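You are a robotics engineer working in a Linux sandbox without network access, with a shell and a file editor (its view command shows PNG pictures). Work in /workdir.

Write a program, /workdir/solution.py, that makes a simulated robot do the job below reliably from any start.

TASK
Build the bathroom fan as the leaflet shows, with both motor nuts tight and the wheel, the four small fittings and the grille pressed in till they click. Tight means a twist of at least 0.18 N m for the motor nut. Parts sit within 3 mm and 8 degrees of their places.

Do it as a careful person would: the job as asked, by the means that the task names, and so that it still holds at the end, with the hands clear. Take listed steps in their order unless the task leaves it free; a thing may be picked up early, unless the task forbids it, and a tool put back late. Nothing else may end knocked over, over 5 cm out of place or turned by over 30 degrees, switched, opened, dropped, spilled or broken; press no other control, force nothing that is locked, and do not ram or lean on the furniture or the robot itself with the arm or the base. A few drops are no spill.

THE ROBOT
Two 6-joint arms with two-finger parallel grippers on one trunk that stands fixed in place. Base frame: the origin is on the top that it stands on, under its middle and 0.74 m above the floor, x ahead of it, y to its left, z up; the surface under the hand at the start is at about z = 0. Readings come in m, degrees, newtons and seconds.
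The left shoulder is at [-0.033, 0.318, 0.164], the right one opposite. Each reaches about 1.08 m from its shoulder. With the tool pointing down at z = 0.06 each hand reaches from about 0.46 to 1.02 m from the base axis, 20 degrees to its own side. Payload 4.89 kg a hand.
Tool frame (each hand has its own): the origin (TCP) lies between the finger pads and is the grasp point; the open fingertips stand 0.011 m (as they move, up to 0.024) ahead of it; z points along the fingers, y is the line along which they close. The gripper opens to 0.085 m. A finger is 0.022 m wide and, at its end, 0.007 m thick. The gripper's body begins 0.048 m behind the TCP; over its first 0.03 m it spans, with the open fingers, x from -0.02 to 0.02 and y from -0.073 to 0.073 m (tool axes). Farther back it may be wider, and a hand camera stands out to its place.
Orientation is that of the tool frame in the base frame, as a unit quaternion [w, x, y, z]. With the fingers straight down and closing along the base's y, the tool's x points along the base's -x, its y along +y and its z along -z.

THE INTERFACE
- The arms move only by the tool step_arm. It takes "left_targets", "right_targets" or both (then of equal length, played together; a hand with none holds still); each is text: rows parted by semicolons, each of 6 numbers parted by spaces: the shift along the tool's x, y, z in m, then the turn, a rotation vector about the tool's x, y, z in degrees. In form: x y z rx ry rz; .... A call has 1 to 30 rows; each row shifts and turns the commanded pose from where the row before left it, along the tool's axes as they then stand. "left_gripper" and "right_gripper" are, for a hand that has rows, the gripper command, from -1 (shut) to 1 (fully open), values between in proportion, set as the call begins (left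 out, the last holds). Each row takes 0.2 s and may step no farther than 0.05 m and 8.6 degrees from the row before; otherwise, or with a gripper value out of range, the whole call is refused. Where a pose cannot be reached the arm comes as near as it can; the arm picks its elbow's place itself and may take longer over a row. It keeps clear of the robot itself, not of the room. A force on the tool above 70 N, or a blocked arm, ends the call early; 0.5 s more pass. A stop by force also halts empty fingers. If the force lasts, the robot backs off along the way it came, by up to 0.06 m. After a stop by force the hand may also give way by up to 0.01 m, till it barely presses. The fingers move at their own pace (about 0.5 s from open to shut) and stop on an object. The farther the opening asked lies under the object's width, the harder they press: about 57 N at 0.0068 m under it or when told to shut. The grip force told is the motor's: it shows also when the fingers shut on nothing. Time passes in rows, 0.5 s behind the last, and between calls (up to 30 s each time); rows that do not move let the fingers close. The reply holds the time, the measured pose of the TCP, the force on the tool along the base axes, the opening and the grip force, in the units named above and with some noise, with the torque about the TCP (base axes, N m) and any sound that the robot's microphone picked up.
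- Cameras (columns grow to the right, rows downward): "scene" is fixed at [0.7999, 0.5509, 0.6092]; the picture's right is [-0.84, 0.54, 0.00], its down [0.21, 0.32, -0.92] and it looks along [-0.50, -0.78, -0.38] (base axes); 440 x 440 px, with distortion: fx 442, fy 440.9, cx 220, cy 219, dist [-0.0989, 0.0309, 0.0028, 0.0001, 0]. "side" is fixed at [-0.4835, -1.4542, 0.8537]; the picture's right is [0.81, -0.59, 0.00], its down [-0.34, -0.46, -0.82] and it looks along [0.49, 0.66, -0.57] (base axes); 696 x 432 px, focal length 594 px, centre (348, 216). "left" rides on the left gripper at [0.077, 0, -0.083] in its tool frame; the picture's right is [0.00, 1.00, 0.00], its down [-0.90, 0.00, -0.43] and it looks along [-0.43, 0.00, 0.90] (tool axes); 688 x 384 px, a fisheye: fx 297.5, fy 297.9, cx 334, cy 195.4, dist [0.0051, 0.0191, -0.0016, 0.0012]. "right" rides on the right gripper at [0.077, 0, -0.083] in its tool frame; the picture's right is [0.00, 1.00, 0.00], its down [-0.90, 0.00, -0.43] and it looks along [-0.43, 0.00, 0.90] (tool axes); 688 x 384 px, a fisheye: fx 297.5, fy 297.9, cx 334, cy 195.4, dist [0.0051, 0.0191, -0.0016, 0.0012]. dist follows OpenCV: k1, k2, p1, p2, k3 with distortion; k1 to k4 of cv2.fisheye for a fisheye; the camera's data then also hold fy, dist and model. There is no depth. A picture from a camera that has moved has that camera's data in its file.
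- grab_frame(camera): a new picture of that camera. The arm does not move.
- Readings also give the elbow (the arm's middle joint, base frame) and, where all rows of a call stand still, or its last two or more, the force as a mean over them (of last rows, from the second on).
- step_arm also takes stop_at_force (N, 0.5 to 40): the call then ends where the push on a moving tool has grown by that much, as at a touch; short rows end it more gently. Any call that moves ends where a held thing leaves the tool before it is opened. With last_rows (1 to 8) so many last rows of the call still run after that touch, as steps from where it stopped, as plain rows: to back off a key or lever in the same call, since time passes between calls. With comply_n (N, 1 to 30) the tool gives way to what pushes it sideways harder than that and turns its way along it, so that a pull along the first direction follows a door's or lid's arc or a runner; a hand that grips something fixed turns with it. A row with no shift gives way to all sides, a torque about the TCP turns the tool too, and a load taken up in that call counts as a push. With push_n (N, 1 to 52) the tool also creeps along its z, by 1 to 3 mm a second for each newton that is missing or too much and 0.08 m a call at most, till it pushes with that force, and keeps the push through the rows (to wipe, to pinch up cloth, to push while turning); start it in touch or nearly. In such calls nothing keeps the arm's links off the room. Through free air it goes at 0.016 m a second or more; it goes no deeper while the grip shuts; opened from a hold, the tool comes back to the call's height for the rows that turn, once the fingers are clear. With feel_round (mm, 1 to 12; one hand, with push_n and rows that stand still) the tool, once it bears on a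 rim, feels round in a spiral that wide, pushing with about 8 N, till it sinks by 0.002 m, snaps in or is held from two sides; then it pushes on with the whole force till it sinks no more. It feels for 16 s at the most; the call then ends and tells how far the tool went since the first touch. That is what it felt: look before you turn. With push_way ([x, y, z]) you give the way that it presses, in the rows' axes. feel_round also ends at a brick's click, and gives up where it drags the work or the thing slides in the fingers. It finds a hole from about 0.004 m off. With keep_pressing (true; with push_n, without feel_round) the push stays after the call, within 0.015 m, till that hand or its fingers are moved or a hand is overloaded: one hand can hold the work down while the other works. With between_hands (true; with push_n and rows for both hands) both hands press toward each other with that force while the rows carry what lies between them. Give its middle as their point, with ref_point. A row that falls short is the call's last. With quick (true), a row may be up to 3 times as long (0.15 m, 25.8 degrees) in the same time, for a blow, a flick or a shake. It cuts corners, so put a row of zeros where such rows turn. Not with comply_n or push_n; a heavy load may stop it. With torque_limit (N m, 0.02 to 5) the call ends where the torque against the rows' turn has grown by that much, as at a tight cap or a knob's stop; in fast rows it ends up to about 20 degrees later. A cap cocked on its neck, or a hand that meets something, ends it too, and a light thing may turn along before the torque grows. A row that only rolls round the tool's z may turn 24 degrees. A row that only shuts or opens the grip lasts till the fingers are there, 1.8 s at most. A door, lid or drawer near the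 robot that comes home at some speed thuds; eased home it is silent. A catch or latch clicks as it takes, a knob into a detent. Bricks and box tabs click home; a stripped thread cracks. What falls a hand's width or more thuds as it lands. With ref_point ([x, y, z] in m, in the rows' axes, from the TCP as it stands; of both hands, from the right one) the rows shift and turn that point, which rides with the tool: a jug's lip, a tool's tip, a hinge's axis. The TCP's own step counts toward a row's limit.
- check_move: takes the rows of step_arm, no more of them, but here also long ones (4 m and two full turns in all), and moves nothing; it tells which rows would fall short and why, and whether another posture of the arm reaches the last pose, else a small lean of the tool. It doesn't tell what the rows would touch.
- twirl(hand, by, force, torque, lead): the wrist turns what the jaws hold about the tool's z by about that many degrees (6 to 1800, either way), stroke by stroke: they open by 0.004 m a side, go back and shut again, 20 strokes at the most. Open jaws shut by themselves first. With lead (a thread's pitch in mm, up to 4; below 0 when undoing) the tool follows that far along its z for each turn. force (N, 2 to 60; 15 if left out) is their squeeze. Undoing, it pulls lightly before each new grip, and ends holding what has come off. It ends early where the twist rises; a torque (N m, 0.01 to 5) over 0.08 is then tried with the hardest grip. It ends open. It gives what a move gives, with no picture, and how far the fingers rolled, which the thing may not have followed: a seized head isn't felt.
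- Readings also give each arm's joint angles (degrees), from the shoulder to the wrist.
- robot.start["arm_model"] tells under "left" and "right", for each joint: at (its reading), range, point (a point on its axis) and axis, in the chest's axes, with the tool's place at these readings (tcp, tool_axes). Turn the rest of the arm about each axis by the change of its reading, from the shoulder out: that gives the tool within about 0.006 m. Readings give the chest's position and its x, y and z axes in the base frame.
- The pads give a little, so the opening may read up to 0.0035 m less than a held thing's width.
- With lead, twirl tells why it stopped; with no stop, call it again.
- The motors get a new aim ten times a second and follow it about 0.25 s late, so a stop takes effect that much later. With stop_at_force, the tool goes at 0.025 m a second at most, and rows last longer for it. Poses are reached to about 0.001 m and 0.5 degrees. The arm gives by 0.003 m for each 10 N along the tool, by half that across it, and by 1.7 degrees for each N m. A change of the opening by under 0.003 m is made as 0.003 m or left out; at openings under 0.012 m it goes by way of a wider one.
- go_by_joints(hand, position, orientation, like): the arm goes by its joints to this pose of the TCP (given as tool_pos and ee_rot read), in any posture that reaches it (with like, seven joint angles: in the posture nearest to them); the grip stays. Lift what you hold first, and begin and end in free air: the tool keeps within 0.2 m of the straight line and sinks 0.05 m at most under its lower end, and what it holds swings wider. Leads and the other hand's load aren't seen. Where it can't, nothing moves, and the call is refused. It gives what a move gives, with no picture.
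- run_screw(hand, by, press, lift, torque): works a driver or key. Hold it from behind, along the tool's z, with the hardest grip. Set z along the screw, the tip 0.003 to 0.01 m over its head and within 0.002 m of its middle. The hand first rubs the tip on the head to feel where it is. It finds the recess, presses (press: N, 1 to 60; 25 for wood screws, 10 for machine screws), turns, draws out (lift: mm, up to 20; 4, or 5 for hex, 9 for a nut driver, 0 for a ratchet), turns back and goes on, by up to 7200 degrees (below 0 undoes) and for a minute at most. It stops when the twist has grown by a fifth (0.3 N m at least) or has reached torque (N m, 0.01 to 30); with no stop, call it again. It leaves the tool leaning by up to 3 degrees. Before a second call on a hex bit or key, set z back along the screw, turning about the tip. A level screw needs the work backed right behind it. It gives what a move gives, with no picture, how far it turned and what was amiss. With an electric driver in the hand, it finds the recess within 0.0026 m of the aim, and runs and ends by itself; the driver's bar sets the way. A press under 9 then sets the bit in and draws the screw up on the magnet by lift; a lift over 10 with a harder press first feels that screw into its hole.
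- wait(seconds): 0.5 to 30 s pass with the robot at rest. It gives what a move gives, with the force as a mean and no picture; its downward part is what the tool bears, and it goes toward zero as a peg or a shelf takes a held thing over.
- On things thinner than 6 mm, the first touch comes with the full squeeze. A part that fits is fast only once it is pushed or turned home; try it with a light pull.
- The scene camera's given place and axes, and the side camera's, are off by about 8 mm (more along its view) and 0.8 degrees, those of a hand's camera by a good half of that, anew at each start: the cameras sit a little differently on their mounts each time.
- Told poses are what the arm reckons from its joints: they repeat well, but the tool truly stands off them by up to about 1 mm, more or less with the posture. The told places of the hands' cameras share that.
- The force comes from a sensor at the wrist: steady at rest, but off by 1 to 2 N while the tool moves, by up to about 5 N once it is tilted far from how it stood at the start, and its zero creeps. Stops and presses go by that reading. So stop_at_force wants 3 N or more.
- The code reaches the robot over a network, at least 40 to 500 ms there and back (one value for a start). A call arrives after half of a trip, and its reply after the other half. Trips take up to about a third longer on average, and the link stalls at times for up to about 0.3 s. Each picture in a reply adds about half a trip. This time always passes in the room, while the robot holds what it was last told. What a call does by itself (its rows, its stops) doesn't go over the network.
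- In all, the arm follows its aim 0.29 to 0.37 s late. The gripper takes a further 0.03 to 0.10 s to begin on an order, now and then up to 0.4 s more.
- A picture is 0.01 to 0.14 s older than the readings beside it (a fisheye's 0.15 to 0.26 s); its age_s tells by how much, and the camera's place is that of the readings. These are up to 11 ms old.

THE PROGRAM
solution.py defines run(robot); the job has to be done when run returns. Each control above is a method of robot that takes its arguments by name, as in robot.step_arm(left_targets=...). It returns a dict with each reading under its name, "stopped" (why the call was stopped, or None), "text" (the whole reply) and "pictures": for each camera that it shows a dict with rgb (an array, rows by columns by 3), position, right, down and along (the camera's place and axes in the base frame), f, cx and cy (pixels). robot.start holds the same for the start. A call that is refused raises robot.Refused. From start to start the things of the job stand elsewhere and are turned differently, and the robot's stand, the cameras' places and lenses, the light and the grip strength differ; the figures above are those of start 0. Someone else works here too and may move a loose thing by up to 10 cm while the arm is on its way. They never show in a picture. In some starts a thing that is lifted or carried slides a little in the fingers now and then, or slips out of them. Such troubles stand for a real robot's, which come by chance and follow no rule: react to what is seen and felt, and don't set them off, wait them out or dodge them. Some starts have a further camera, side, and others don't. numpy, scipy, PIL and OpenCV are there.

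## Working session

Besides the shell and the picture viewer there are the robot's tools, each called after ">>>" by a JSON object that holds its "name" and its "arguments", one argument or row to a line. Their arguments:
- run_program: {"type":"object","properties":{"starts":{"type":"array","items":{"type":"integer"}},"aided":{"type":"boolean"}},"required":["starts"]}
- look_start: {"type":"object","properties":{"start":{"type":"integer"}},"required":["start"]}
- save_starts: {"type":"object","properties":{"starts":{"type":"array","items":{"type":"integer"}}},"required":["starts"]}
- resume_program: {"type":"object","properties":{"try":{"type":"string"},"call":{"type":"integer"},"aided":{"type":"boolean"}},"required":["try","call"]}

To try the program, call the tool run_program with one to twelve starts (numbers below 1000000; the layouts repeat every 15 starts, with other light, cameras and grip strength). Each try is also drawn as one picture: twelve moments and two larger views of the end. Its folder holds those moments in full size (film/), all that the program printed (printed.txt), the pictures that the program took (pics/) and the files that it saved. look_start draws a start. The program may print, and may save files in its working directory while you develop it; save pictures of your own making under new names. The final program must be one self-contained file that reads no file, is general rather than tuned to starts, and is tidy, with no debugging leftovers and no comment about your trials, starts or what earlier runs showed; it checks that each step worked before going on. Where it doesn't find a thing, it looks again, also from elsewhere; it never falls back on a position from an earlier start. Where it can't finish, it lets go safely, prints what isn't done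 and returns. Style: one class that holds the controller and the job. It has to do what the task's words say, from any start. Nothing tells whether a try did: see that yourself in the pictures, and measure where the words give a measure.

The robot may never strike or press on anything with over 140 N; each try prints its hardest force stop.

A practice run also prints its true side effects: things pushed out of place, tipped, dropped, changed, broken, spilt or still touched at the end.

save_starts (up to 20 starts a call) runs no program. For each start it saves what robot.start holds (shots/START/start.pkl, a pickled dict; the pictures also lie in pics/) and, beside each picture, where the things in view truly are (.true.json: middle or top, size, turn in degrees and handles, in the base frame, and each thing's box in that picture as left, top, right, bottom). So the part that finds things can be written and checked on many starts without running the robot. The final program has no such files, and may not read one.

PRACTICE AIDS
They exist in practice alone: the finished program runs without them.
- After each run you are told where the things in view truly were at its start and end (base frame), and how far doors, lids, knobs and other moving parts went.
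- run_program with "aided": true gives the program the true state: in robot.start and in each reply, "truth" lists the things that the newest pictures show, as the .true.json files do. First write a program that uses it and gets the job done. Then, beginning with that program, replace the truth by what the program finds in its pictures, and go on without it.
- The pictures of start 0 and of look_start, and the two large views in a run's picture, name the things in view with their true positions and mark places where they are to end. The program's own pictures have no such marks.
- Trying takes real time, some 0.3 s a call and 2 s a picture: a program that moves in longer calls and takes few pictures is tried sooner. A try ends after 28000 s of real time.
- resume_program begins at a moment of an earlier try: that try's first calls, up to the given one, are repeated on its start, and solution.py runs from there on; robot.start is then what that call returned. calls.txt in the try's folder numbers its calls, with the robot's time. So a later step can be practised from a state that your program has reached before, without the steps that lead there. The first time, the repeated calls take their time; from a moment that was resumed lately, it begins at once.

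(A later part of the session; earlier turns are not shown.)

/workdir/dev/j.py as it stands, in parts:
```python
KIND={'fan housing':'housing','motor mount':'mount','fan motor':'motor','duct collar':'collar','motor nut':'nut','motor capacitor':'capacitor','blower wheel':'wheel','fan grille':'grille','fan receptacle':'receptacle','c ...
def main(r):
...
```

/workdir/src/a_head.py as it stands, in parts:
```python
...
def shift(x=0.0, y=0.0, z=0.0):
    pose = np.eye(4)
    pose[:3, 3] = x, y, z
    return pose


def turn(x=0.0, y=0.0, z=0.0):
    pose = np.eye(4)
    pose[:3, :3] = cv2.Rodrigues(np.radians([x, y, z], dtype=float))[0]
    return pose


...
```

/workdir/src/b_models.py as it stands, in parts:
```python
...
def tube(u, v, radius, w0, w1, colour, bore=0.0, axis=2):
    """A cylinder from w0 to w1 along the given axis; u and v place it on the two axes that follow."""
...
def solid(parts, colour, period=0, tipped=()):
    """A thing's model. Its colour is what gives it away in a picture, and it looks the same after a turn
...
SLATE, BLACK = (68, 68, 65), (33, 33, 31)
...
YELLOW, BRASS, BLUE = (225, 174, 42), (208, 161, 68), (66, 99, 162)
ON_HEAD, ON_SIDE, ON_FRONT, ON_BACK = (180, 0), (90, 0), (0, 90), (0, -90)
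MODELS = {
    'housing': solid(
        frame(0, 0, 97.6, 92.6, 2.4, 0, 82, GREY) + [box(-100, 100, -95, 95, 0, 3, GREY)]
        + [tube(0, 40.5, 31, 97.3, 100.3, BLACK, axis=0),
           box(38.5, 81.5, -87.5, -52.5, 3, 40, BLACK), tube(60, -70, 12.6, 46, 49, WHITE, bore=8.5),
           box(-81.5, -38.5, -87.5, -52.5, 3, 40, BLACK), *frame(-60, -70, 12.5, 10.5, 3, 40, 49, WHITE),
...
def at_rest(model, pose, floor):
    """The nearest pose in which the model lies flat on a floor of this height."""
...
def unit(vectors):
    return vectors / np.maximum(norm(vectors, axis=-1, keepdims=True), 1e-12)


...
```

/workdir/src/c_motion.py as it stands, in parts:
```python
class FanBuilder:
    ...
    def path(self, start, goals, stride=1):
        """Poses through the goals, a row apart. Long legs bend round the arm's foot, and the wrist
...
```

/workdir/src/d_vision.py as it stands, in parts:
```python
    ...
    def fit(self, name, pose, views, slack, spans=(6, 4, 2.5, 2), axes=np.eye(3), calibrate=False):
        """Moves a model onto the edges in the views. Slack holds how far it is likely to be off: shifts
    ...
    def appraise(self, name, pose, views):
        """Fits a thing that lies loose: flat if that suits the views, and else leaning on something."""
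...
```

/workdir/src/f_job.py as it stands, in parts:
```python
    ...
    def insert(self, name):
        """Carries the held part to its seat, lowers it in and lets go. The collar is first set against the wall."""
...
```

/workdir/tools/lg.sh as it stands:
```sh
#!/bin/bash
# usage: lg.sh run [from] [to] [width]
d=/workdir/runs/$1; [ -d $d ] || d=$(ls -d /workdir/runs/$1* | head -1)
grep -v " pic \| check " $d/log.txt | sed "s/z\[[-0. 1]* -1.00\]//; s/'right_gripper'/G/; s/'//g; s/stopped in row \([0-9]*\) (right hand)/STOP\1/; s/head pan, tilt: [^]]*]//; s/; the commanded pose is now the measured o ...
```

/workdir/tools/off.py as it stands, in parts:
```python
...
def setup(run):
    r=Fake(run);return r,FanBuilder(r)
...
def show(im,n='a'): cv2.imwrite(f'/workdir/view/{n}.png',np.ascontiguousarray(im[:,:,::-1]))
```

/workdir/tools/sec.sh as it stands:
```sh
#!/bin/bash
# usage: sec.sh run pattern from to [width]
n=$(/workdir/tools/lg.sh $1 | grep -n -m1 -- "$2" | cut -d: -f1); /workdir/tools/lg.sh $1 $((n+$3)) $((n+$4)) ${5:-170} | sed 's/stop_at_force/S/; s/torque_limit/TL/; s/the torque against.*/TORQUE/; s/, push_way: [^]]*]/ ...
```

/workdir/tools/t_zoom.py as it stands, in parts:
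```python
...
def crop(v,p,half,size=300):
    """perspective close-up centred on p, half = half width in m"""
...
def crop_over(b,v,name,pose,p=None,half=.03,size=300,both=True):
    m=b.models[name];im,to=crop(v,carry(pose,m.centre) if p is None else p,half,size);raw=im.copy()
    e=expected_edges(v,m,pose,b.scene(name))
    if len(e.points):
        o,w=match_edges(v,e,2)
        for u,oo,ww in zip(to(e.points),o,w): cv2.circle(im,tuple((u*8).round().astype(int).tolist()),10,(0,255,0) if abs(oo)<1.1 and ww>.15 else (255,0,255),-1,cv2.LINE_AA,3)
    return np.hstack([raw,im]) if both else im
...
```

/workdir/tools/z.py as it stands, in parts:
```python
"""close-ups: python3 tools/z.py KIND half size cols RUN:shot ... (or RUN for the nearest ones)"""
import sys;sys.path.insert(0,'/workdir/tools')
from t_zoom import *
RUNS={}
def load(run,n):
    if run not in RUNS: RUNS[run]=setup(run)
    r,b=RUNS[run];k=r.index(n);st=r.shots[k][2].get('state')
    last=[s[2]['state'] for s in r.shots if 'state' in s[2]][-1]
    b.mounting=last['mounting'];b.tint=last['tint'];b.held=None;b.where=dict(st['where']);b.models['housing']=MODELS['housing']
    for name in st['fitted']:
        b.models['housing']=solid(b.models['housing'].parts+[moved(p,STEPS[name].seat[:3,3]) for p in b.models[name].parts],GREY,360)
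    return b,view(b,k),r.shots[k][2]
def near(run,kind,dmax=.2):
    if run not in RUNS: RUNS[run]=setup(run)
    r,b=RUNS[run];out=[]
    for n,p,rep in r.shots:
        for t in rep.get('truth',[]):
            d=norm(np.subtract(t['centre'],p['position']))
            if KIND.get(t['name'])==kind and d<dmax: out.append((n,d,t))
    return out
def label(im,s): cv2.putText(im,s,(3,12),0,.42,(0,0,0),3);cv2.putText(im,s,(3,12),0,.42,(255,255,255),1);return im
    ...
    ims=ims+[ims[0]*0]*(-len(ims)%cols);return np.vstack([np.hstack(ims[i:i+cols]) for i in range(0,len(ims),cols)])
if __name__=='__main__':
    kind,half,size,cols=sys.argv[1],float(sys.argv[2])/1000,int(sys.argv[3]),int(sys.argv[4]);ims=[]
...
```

```bash
cd /workdir && tools/sec.sh 022_start7 "wheel TROUBLE" 1 16 150; tools/lg.sh 022_start1 | sed -n '/nut 1 TROUBLE/,/===== nut 2/p' | grep ">> nut\|>> load" | cut -c1-150;  python3 tools/z.py wheel 0 0 0 022_start7;  python3 tools/z.py nut 0 0 0 022_start1
```

```text
290 t490 x2 {S: 15} [431.8 -824.3 146.0] yaw -44.9  F [-0.2 0.4 -0.3] Tz -0.01 g 29.9/0
292 t492 x4 {G: 1.0} [464.1 -834.7 148.3] yaw -17.3 z[-0.24 0.08 -0.97] F [-0.4 0.3 0.0] Tz 0.00 g 85.2/0
295 t496 x12 {G: 1.0} [428.2 -857.5 147.5] yaw -97.6 z[0.03 0.26 -0.96] F [-0.4 0.5 -0.5] Tz -0.03 g 85.2/0
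   >> wheel sought 0.9637 [368.5 -814.6 19.0] tilt 0 yaw 180.0 | err [0.5 0.4 0.0] tilt 0 yaw -92.0
   >> wheel seated 0.4151 [368.2 -589.2 69.9] tilt 0 yaw -88.0 | err [0.2 225.8 50.9] tilt 0 yaw -92.0
299 t498 x5 {G: -0.294} [368.0 -815.0 92.0] yaw -90.0  F [-0.7 0.1 0.6] Tz 0.04 g 30.4/0
   >> wheel 0.9161 [368.4 -814.6 19.0] tilt 0 yaw -180.0 | err [0.4 0.4 0.0] tilt 0 yaw -92.0
303 t500 x1 {G: -0.294} [368.0 -815.0 92.1] yaw -90.0  F [-0.8 -0.2 0.8] Tz 0.04 g 30.4/0
304 t503 x2 {S: 6} [368.0 -814.1 42.2] yaw -90.0  F [-0.5 0.1 -0.1] Tz 0.00 g 30.4/0
305 t504 x1 {G: -0.765} [368.2 -814.6 42.3] yaw -90.0  F [-0.5 0.3 0.0] Tz 0.00 g 18.0/39
   >> load 0.8376 [369.1 -814.9 19.1] tilt 0 yaw 180.0 slid [-0.5 0.9 -0.2] | err [0.1 0.1 0.1] tilt 0 yaw -92.0
307 t505 x1 {S: 12} [368.5 -814.4 49.9] yaw -90.0  F [-0.6 -0.2 -0.5] Tz -0.01 g 18.0/39
308 t507 x3  [367.8 -815.0 158.2] yaw -90.0  F [-0.3 0.0 -1.1] Tz 0.00 g 18.0/39
310 t509 x6  [367.4 -588.1 158.8] yaw -73.2  F [-0.3 0.2 -0.8] Tz 0.02 g 18.0/38
   >> load 0.8815 [368.3 -588.9 136.1] tilt 0 yaw -163.2 slid [0.1 0.2 -0.2] | err [0.3 0.1 0.1] tilt 0 yaw -75.0
   >> housing 0.869 [368.4 -593.1 41.0] tilt 0 yaw -87.8 | err [0.4 -0.1 0.0] tilt 0 yaw -88.0
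   >> nut 1 TROUBLE it has left the fingers 0 
   >> nut 1 sought 0.8884 [238.7 -48.1 7.6] tilt 180 yaw 90.0 | err [-0.3 -0.1 -0.4] tilt 180 yaw 155.0
   >> nut 1 seated -0.12 [346.4 -546.5 44.7] tilt 0 yaw -82.2 | err [112.4 -156.5 30.7] tilt 0 yaw -90.0
   >> nut 1 0.7891 [239.9 -47.4 7.6] tilt 0 yaw 180.0 | err [0.9 0.6 -0.4] tilt 180 yaw 155.0
   >> nut 1 0.7809 [239.5 -47.5 7.6] tilt 0 yaw -180.0 | err [0.5 0.5 -0.4] tilt 180 yaw 155.0
   >> nut 1 0.6877 [239.1 -48.2 7.6] tilt 180 yaw 90.0 | err [0.1 -0.2 -0.4] tilt 180 yaw 155.0
   >> nut 1 0.4757 
   >> nut 1 TROUBLE it is no longer there 0 
   >> nut 1 sought 0.822 [238.8 -47.8 7.6] tilt 0 yaw -180.0 | err [-0.2 0.2 -0.4] tilt 180 yaw 155.0
   >> nut 1 seated -0.12 [346.4 -546.5 44.7] tilt 0 yaw -82.2 | err [112.4 -156.5 30.7] tilt 0 yaw -90.0
   >> nut 1 0.7896 [237.2 -48.7 7.6] tilt 0 yaw -180.0 | err [-1.8 -0.7 -0.4] tilt 180 yaw 155.0
   >> load 0.6569 [236.0 -49.3 7.9] tilt 0 yaw 180.0 slid [1.0 -0.0 -0.1] | err [-2.0 -1.3 -0.1] tilt 180 yaw 155.0
   >> load 0.6422 [236.2 -49.2 7.6] tilt 1 yaw 180.0 slid [0.8 -0.0 0.1] | err [-1.8 -1.2 -0.4] tilt 180 yaw 155.0
   >> load 0.6049 [345.6 -545.8 128.7] tilt 0 yaw 97.8 slid [0.6 0.5 -0.0] | err [-1.4 2.2 -0.3] tilt 180 yaw 78.0
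   >> load 0.6291 [346.0 -546.4 129.3] tilt 15 yaw 97.0 slid [-0.2 0.4 -0.6] | err [-1.0 1.6 0.3] tilt 180 yaw 78.0
   >> load 0.6785 [345.2 -545.8 59.3] tilt 0 yaw 97.8 slid [0.8 0.1 0.2] | err [-1.8 2.2 0.3] tilt 180 yaw 78.0
   >> load 0.6387 [346.0 -546.6 59.8] tilt 20 yaw 96.4 slid [-0.3 0.2 -0.4] | err [-1.0 1.4 0.8] tilt 180 yaw 78.0
022_start7 [('95', 0.16), ('306', 0.13), ('311', 0.13), ('313', 0.13), ('413', 0.12), ('465', 0.13), ('535', 0.16)]
022_start1 [('33', 0.17), ('39', 0.13), ('65', 0.14), ('135', 0.13)]
```

```bash
cd /workdir
cat > /tmp/n4.py <<'EOF'
import sys;sys.path.insert(0,'/workdir/tools')
from z import *
def nuts(run,tilt,dmax=.2):
    if run not in RUNS: RUNS[run]=setup(run)
    r,b=RUNS[run];out=[]
    for n,p,rep in r.shots:
        for t in rep.get('truth',[]):
            if t['name']=='motor nut' and abs(t.get('tilt',0)-tilt)<5 and t['centre'][2]<.02:
                d=np.subtract(t['centre'],p['position']);ob=np.degrees(np.arccos(-d[2]/norm(d)))
                if norm(d)<dmax and np.dot(unit(d),p['along'])>.85: out.append((n,norm(d),ob,t))
    return out
if __name__=='__main__':
    ims=[];m=MODELS['nut']
    for run,sel in (('022_start1',slice(0,5)),('022_start14',slice(0,12,4))):
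        for n,d,ob,t in nuts(run,180)[sel]:
            b,v,rep=load(run,n);c=np.array(t['centre']);b.where.pop('nut 1',0);b.where.pop('nut 2',0);col=[label(crop(v,c,.022,190)[0],'%s d%.0f ob%.0f'%(n,d*1000,ob))]
            for R in (turn(),turn(180)):
                f=b.appraise('nut 1',shift(*c)@R@shift(*-m.centre),[v]);col.append(label(crop_over(b,v,'nut 1',f.pose,c,.022,190,False),'sh%.2f m%.2f n%d'%(f.share,f.merit,f.count)))
            ims.append(np.vstack(col))
    show(np.hstack(ims))
EOF
python3 /tmp/n4.py
```

```text
(no output)
```

View /workdir/view/a.png

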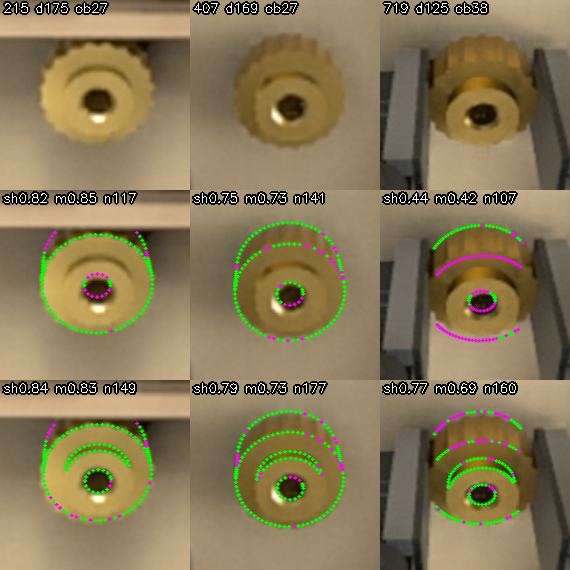

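```bash
cd /workdir && cat > /tmp/n5.py <<'EOF'
import sys;sys.path.insert(0,'/workdir/tools');sys.path.insert(0,'/tmp')
from n4 import *
I=[]
for run,tilt,sel in (('022_start14',180,slice(0,60,5)),('022_start0',0,slice(0,6)),('022_start4',0,slice(0,6)),('022_start9',90,slice(0,0))):
    r,b=RUNS.get(run) or RUNS.setdefault(run,setup(run))
    for n,p,rep in r.shots:
        h=rep.get('state',{}).get('held')
        for t in rep.get('truth',[]):
            d=np.subtract(t['centre'],p['position'])
            if t['name']=='motor nut' and abs(t.get('tilt',0)-tilt)<5 and t['centre'][2]<.02 and norm(d)<.19 and np.dot(unit(d),p['along'])>.8 and -d[2]/norm(d)<.95:
                if sum(i[3]==run for i in I)<(14 if tilt else 5):
                    b,v,_=load(run,n);I.append((v,np.array(t['centre']),tilt,run))
print(len(I))
b.where={}
def make(r,hb,rb,rh,rc,H): return solid([tube(0,0,r,hb,H,BRASS),tube(0,0,rb,0,hb,BRASS),tube(0,0,rh,-.05,H+.05,BLACK)],BRASS,0,[ON_HEAD,ON_SIDE])
def score(p,flip=False):
    m=b.models['nut 1']=make(**p);o=[]
    for v,c,tilt,_ in I:
        f=b.fit('nut 1',at_rest(m,shift(*c)@turn(tilt+180*flip)@shift(*-m.centre),.006*(c[2]>.011)),[v],(3,3,0,0,0,0),(4,2.5,2));o.append((f.share,f.count,tilt))
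    return np.array(o)
p=dict(r=12.2,hb=3.4,rb=7.5,rh=2.9,rc=0,H=15);best=score(p)[:,0].mean();print(best)
for st in (.4,.2):
  for k in ('r','hb','rb','rh','H'):
    for s in (st,-st):
        while True:
            q={**p,k:p[k]+s};sc=score(q)[:,0].mean()
            if sc<=best+.002: break
            p,best=q,sc
print(p,best);a,f=score(p),score(p,True)
for x,y in zip(a,f): print('tilt %d right %.2f n%d w%.0f | wrong %.2f n%d w%.0f'%(x[2],x[0],x[1],x[1]*(x[0]-.5),y[0],y[1],y[1]*(y[0]-.5)))
EOF
python3 /tmp/n5.py
```

```text
24
0.798057080766406
{'r': 12.2, 'hb': 3.4, 'rb': 7.9, 'rh': 3.3, 'rc': 0, 'H': 14.8} 0.8212959516270275
tilt 180 right 0.82 n172 w55 | wrong 0.73 n138 w31
tilt 180 right 0.77 n177 w47 | wrong 0.72 n141 w30
tilt 180 right 0.73 n173 w39 | wrong 0.32 n112 w-20
tilt 180 right 0.85 n174 w60 | wrong 0.40 n114 w-12
tilt 180 right 0.80 n179 w54 | wrong 0.72 n141 w30
tilt 180 right 0.89 n177 w70 | wrong 0.80 n141 w42
tilt 180 right 0.85 n173 w61 | wrong 0.43 n112 w-8
tilt 180 right 0.83 n174 w57 | wrong 0.49 n114 w-1
tilt 180 right 0.87 n168 w62 | wrong 0.41 n107 w-10
tilt 180 right 0.84 n172 w58 | wrong 0.49 n114 w-1
tilt 180 right 0.82 n179 w57 | wrong 0.74 n141 w34
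tilt 180 right 0.85 n171 w60 | wrong 0.47 n112 w-4
tilt 180 right 0.87 n178 w66 | wrong 0.81 n141 w43
tilt 180 right 0.85 n172 w59 | wrong 0.43 n114 w-8
tilt 0 right 0.84 n134 w46 | wrong 0.59 n168 w15
tilt 0 right 0.83 n133 w44 | wrong 0.54 n167 w7
tilt 0 right 0.76 n114 w29 | wrong 0.41 n168 w-15
tilt 0 right 0.79 n134 w38 | wrong 0.56 n169 w10
tilt 0 right 0.78 n115 w33 | wrong 0.39 n169 w-18
tilt 0 right 0.90 n124 w50 | wrong 0.67 n156 w27
tilt 0 right 0.81 n180 w56 | wrong 0.44 n228 w-15
tilt 0 right 0.87 n134 w50 | wrong 0.56 n168 w10
tilt 0 right 0.82 n105 w34 | wrong 0.32 n158 w-28
tilt 0 right 0.67 n131 w22 | wrong 0.48 n166 w-4
```

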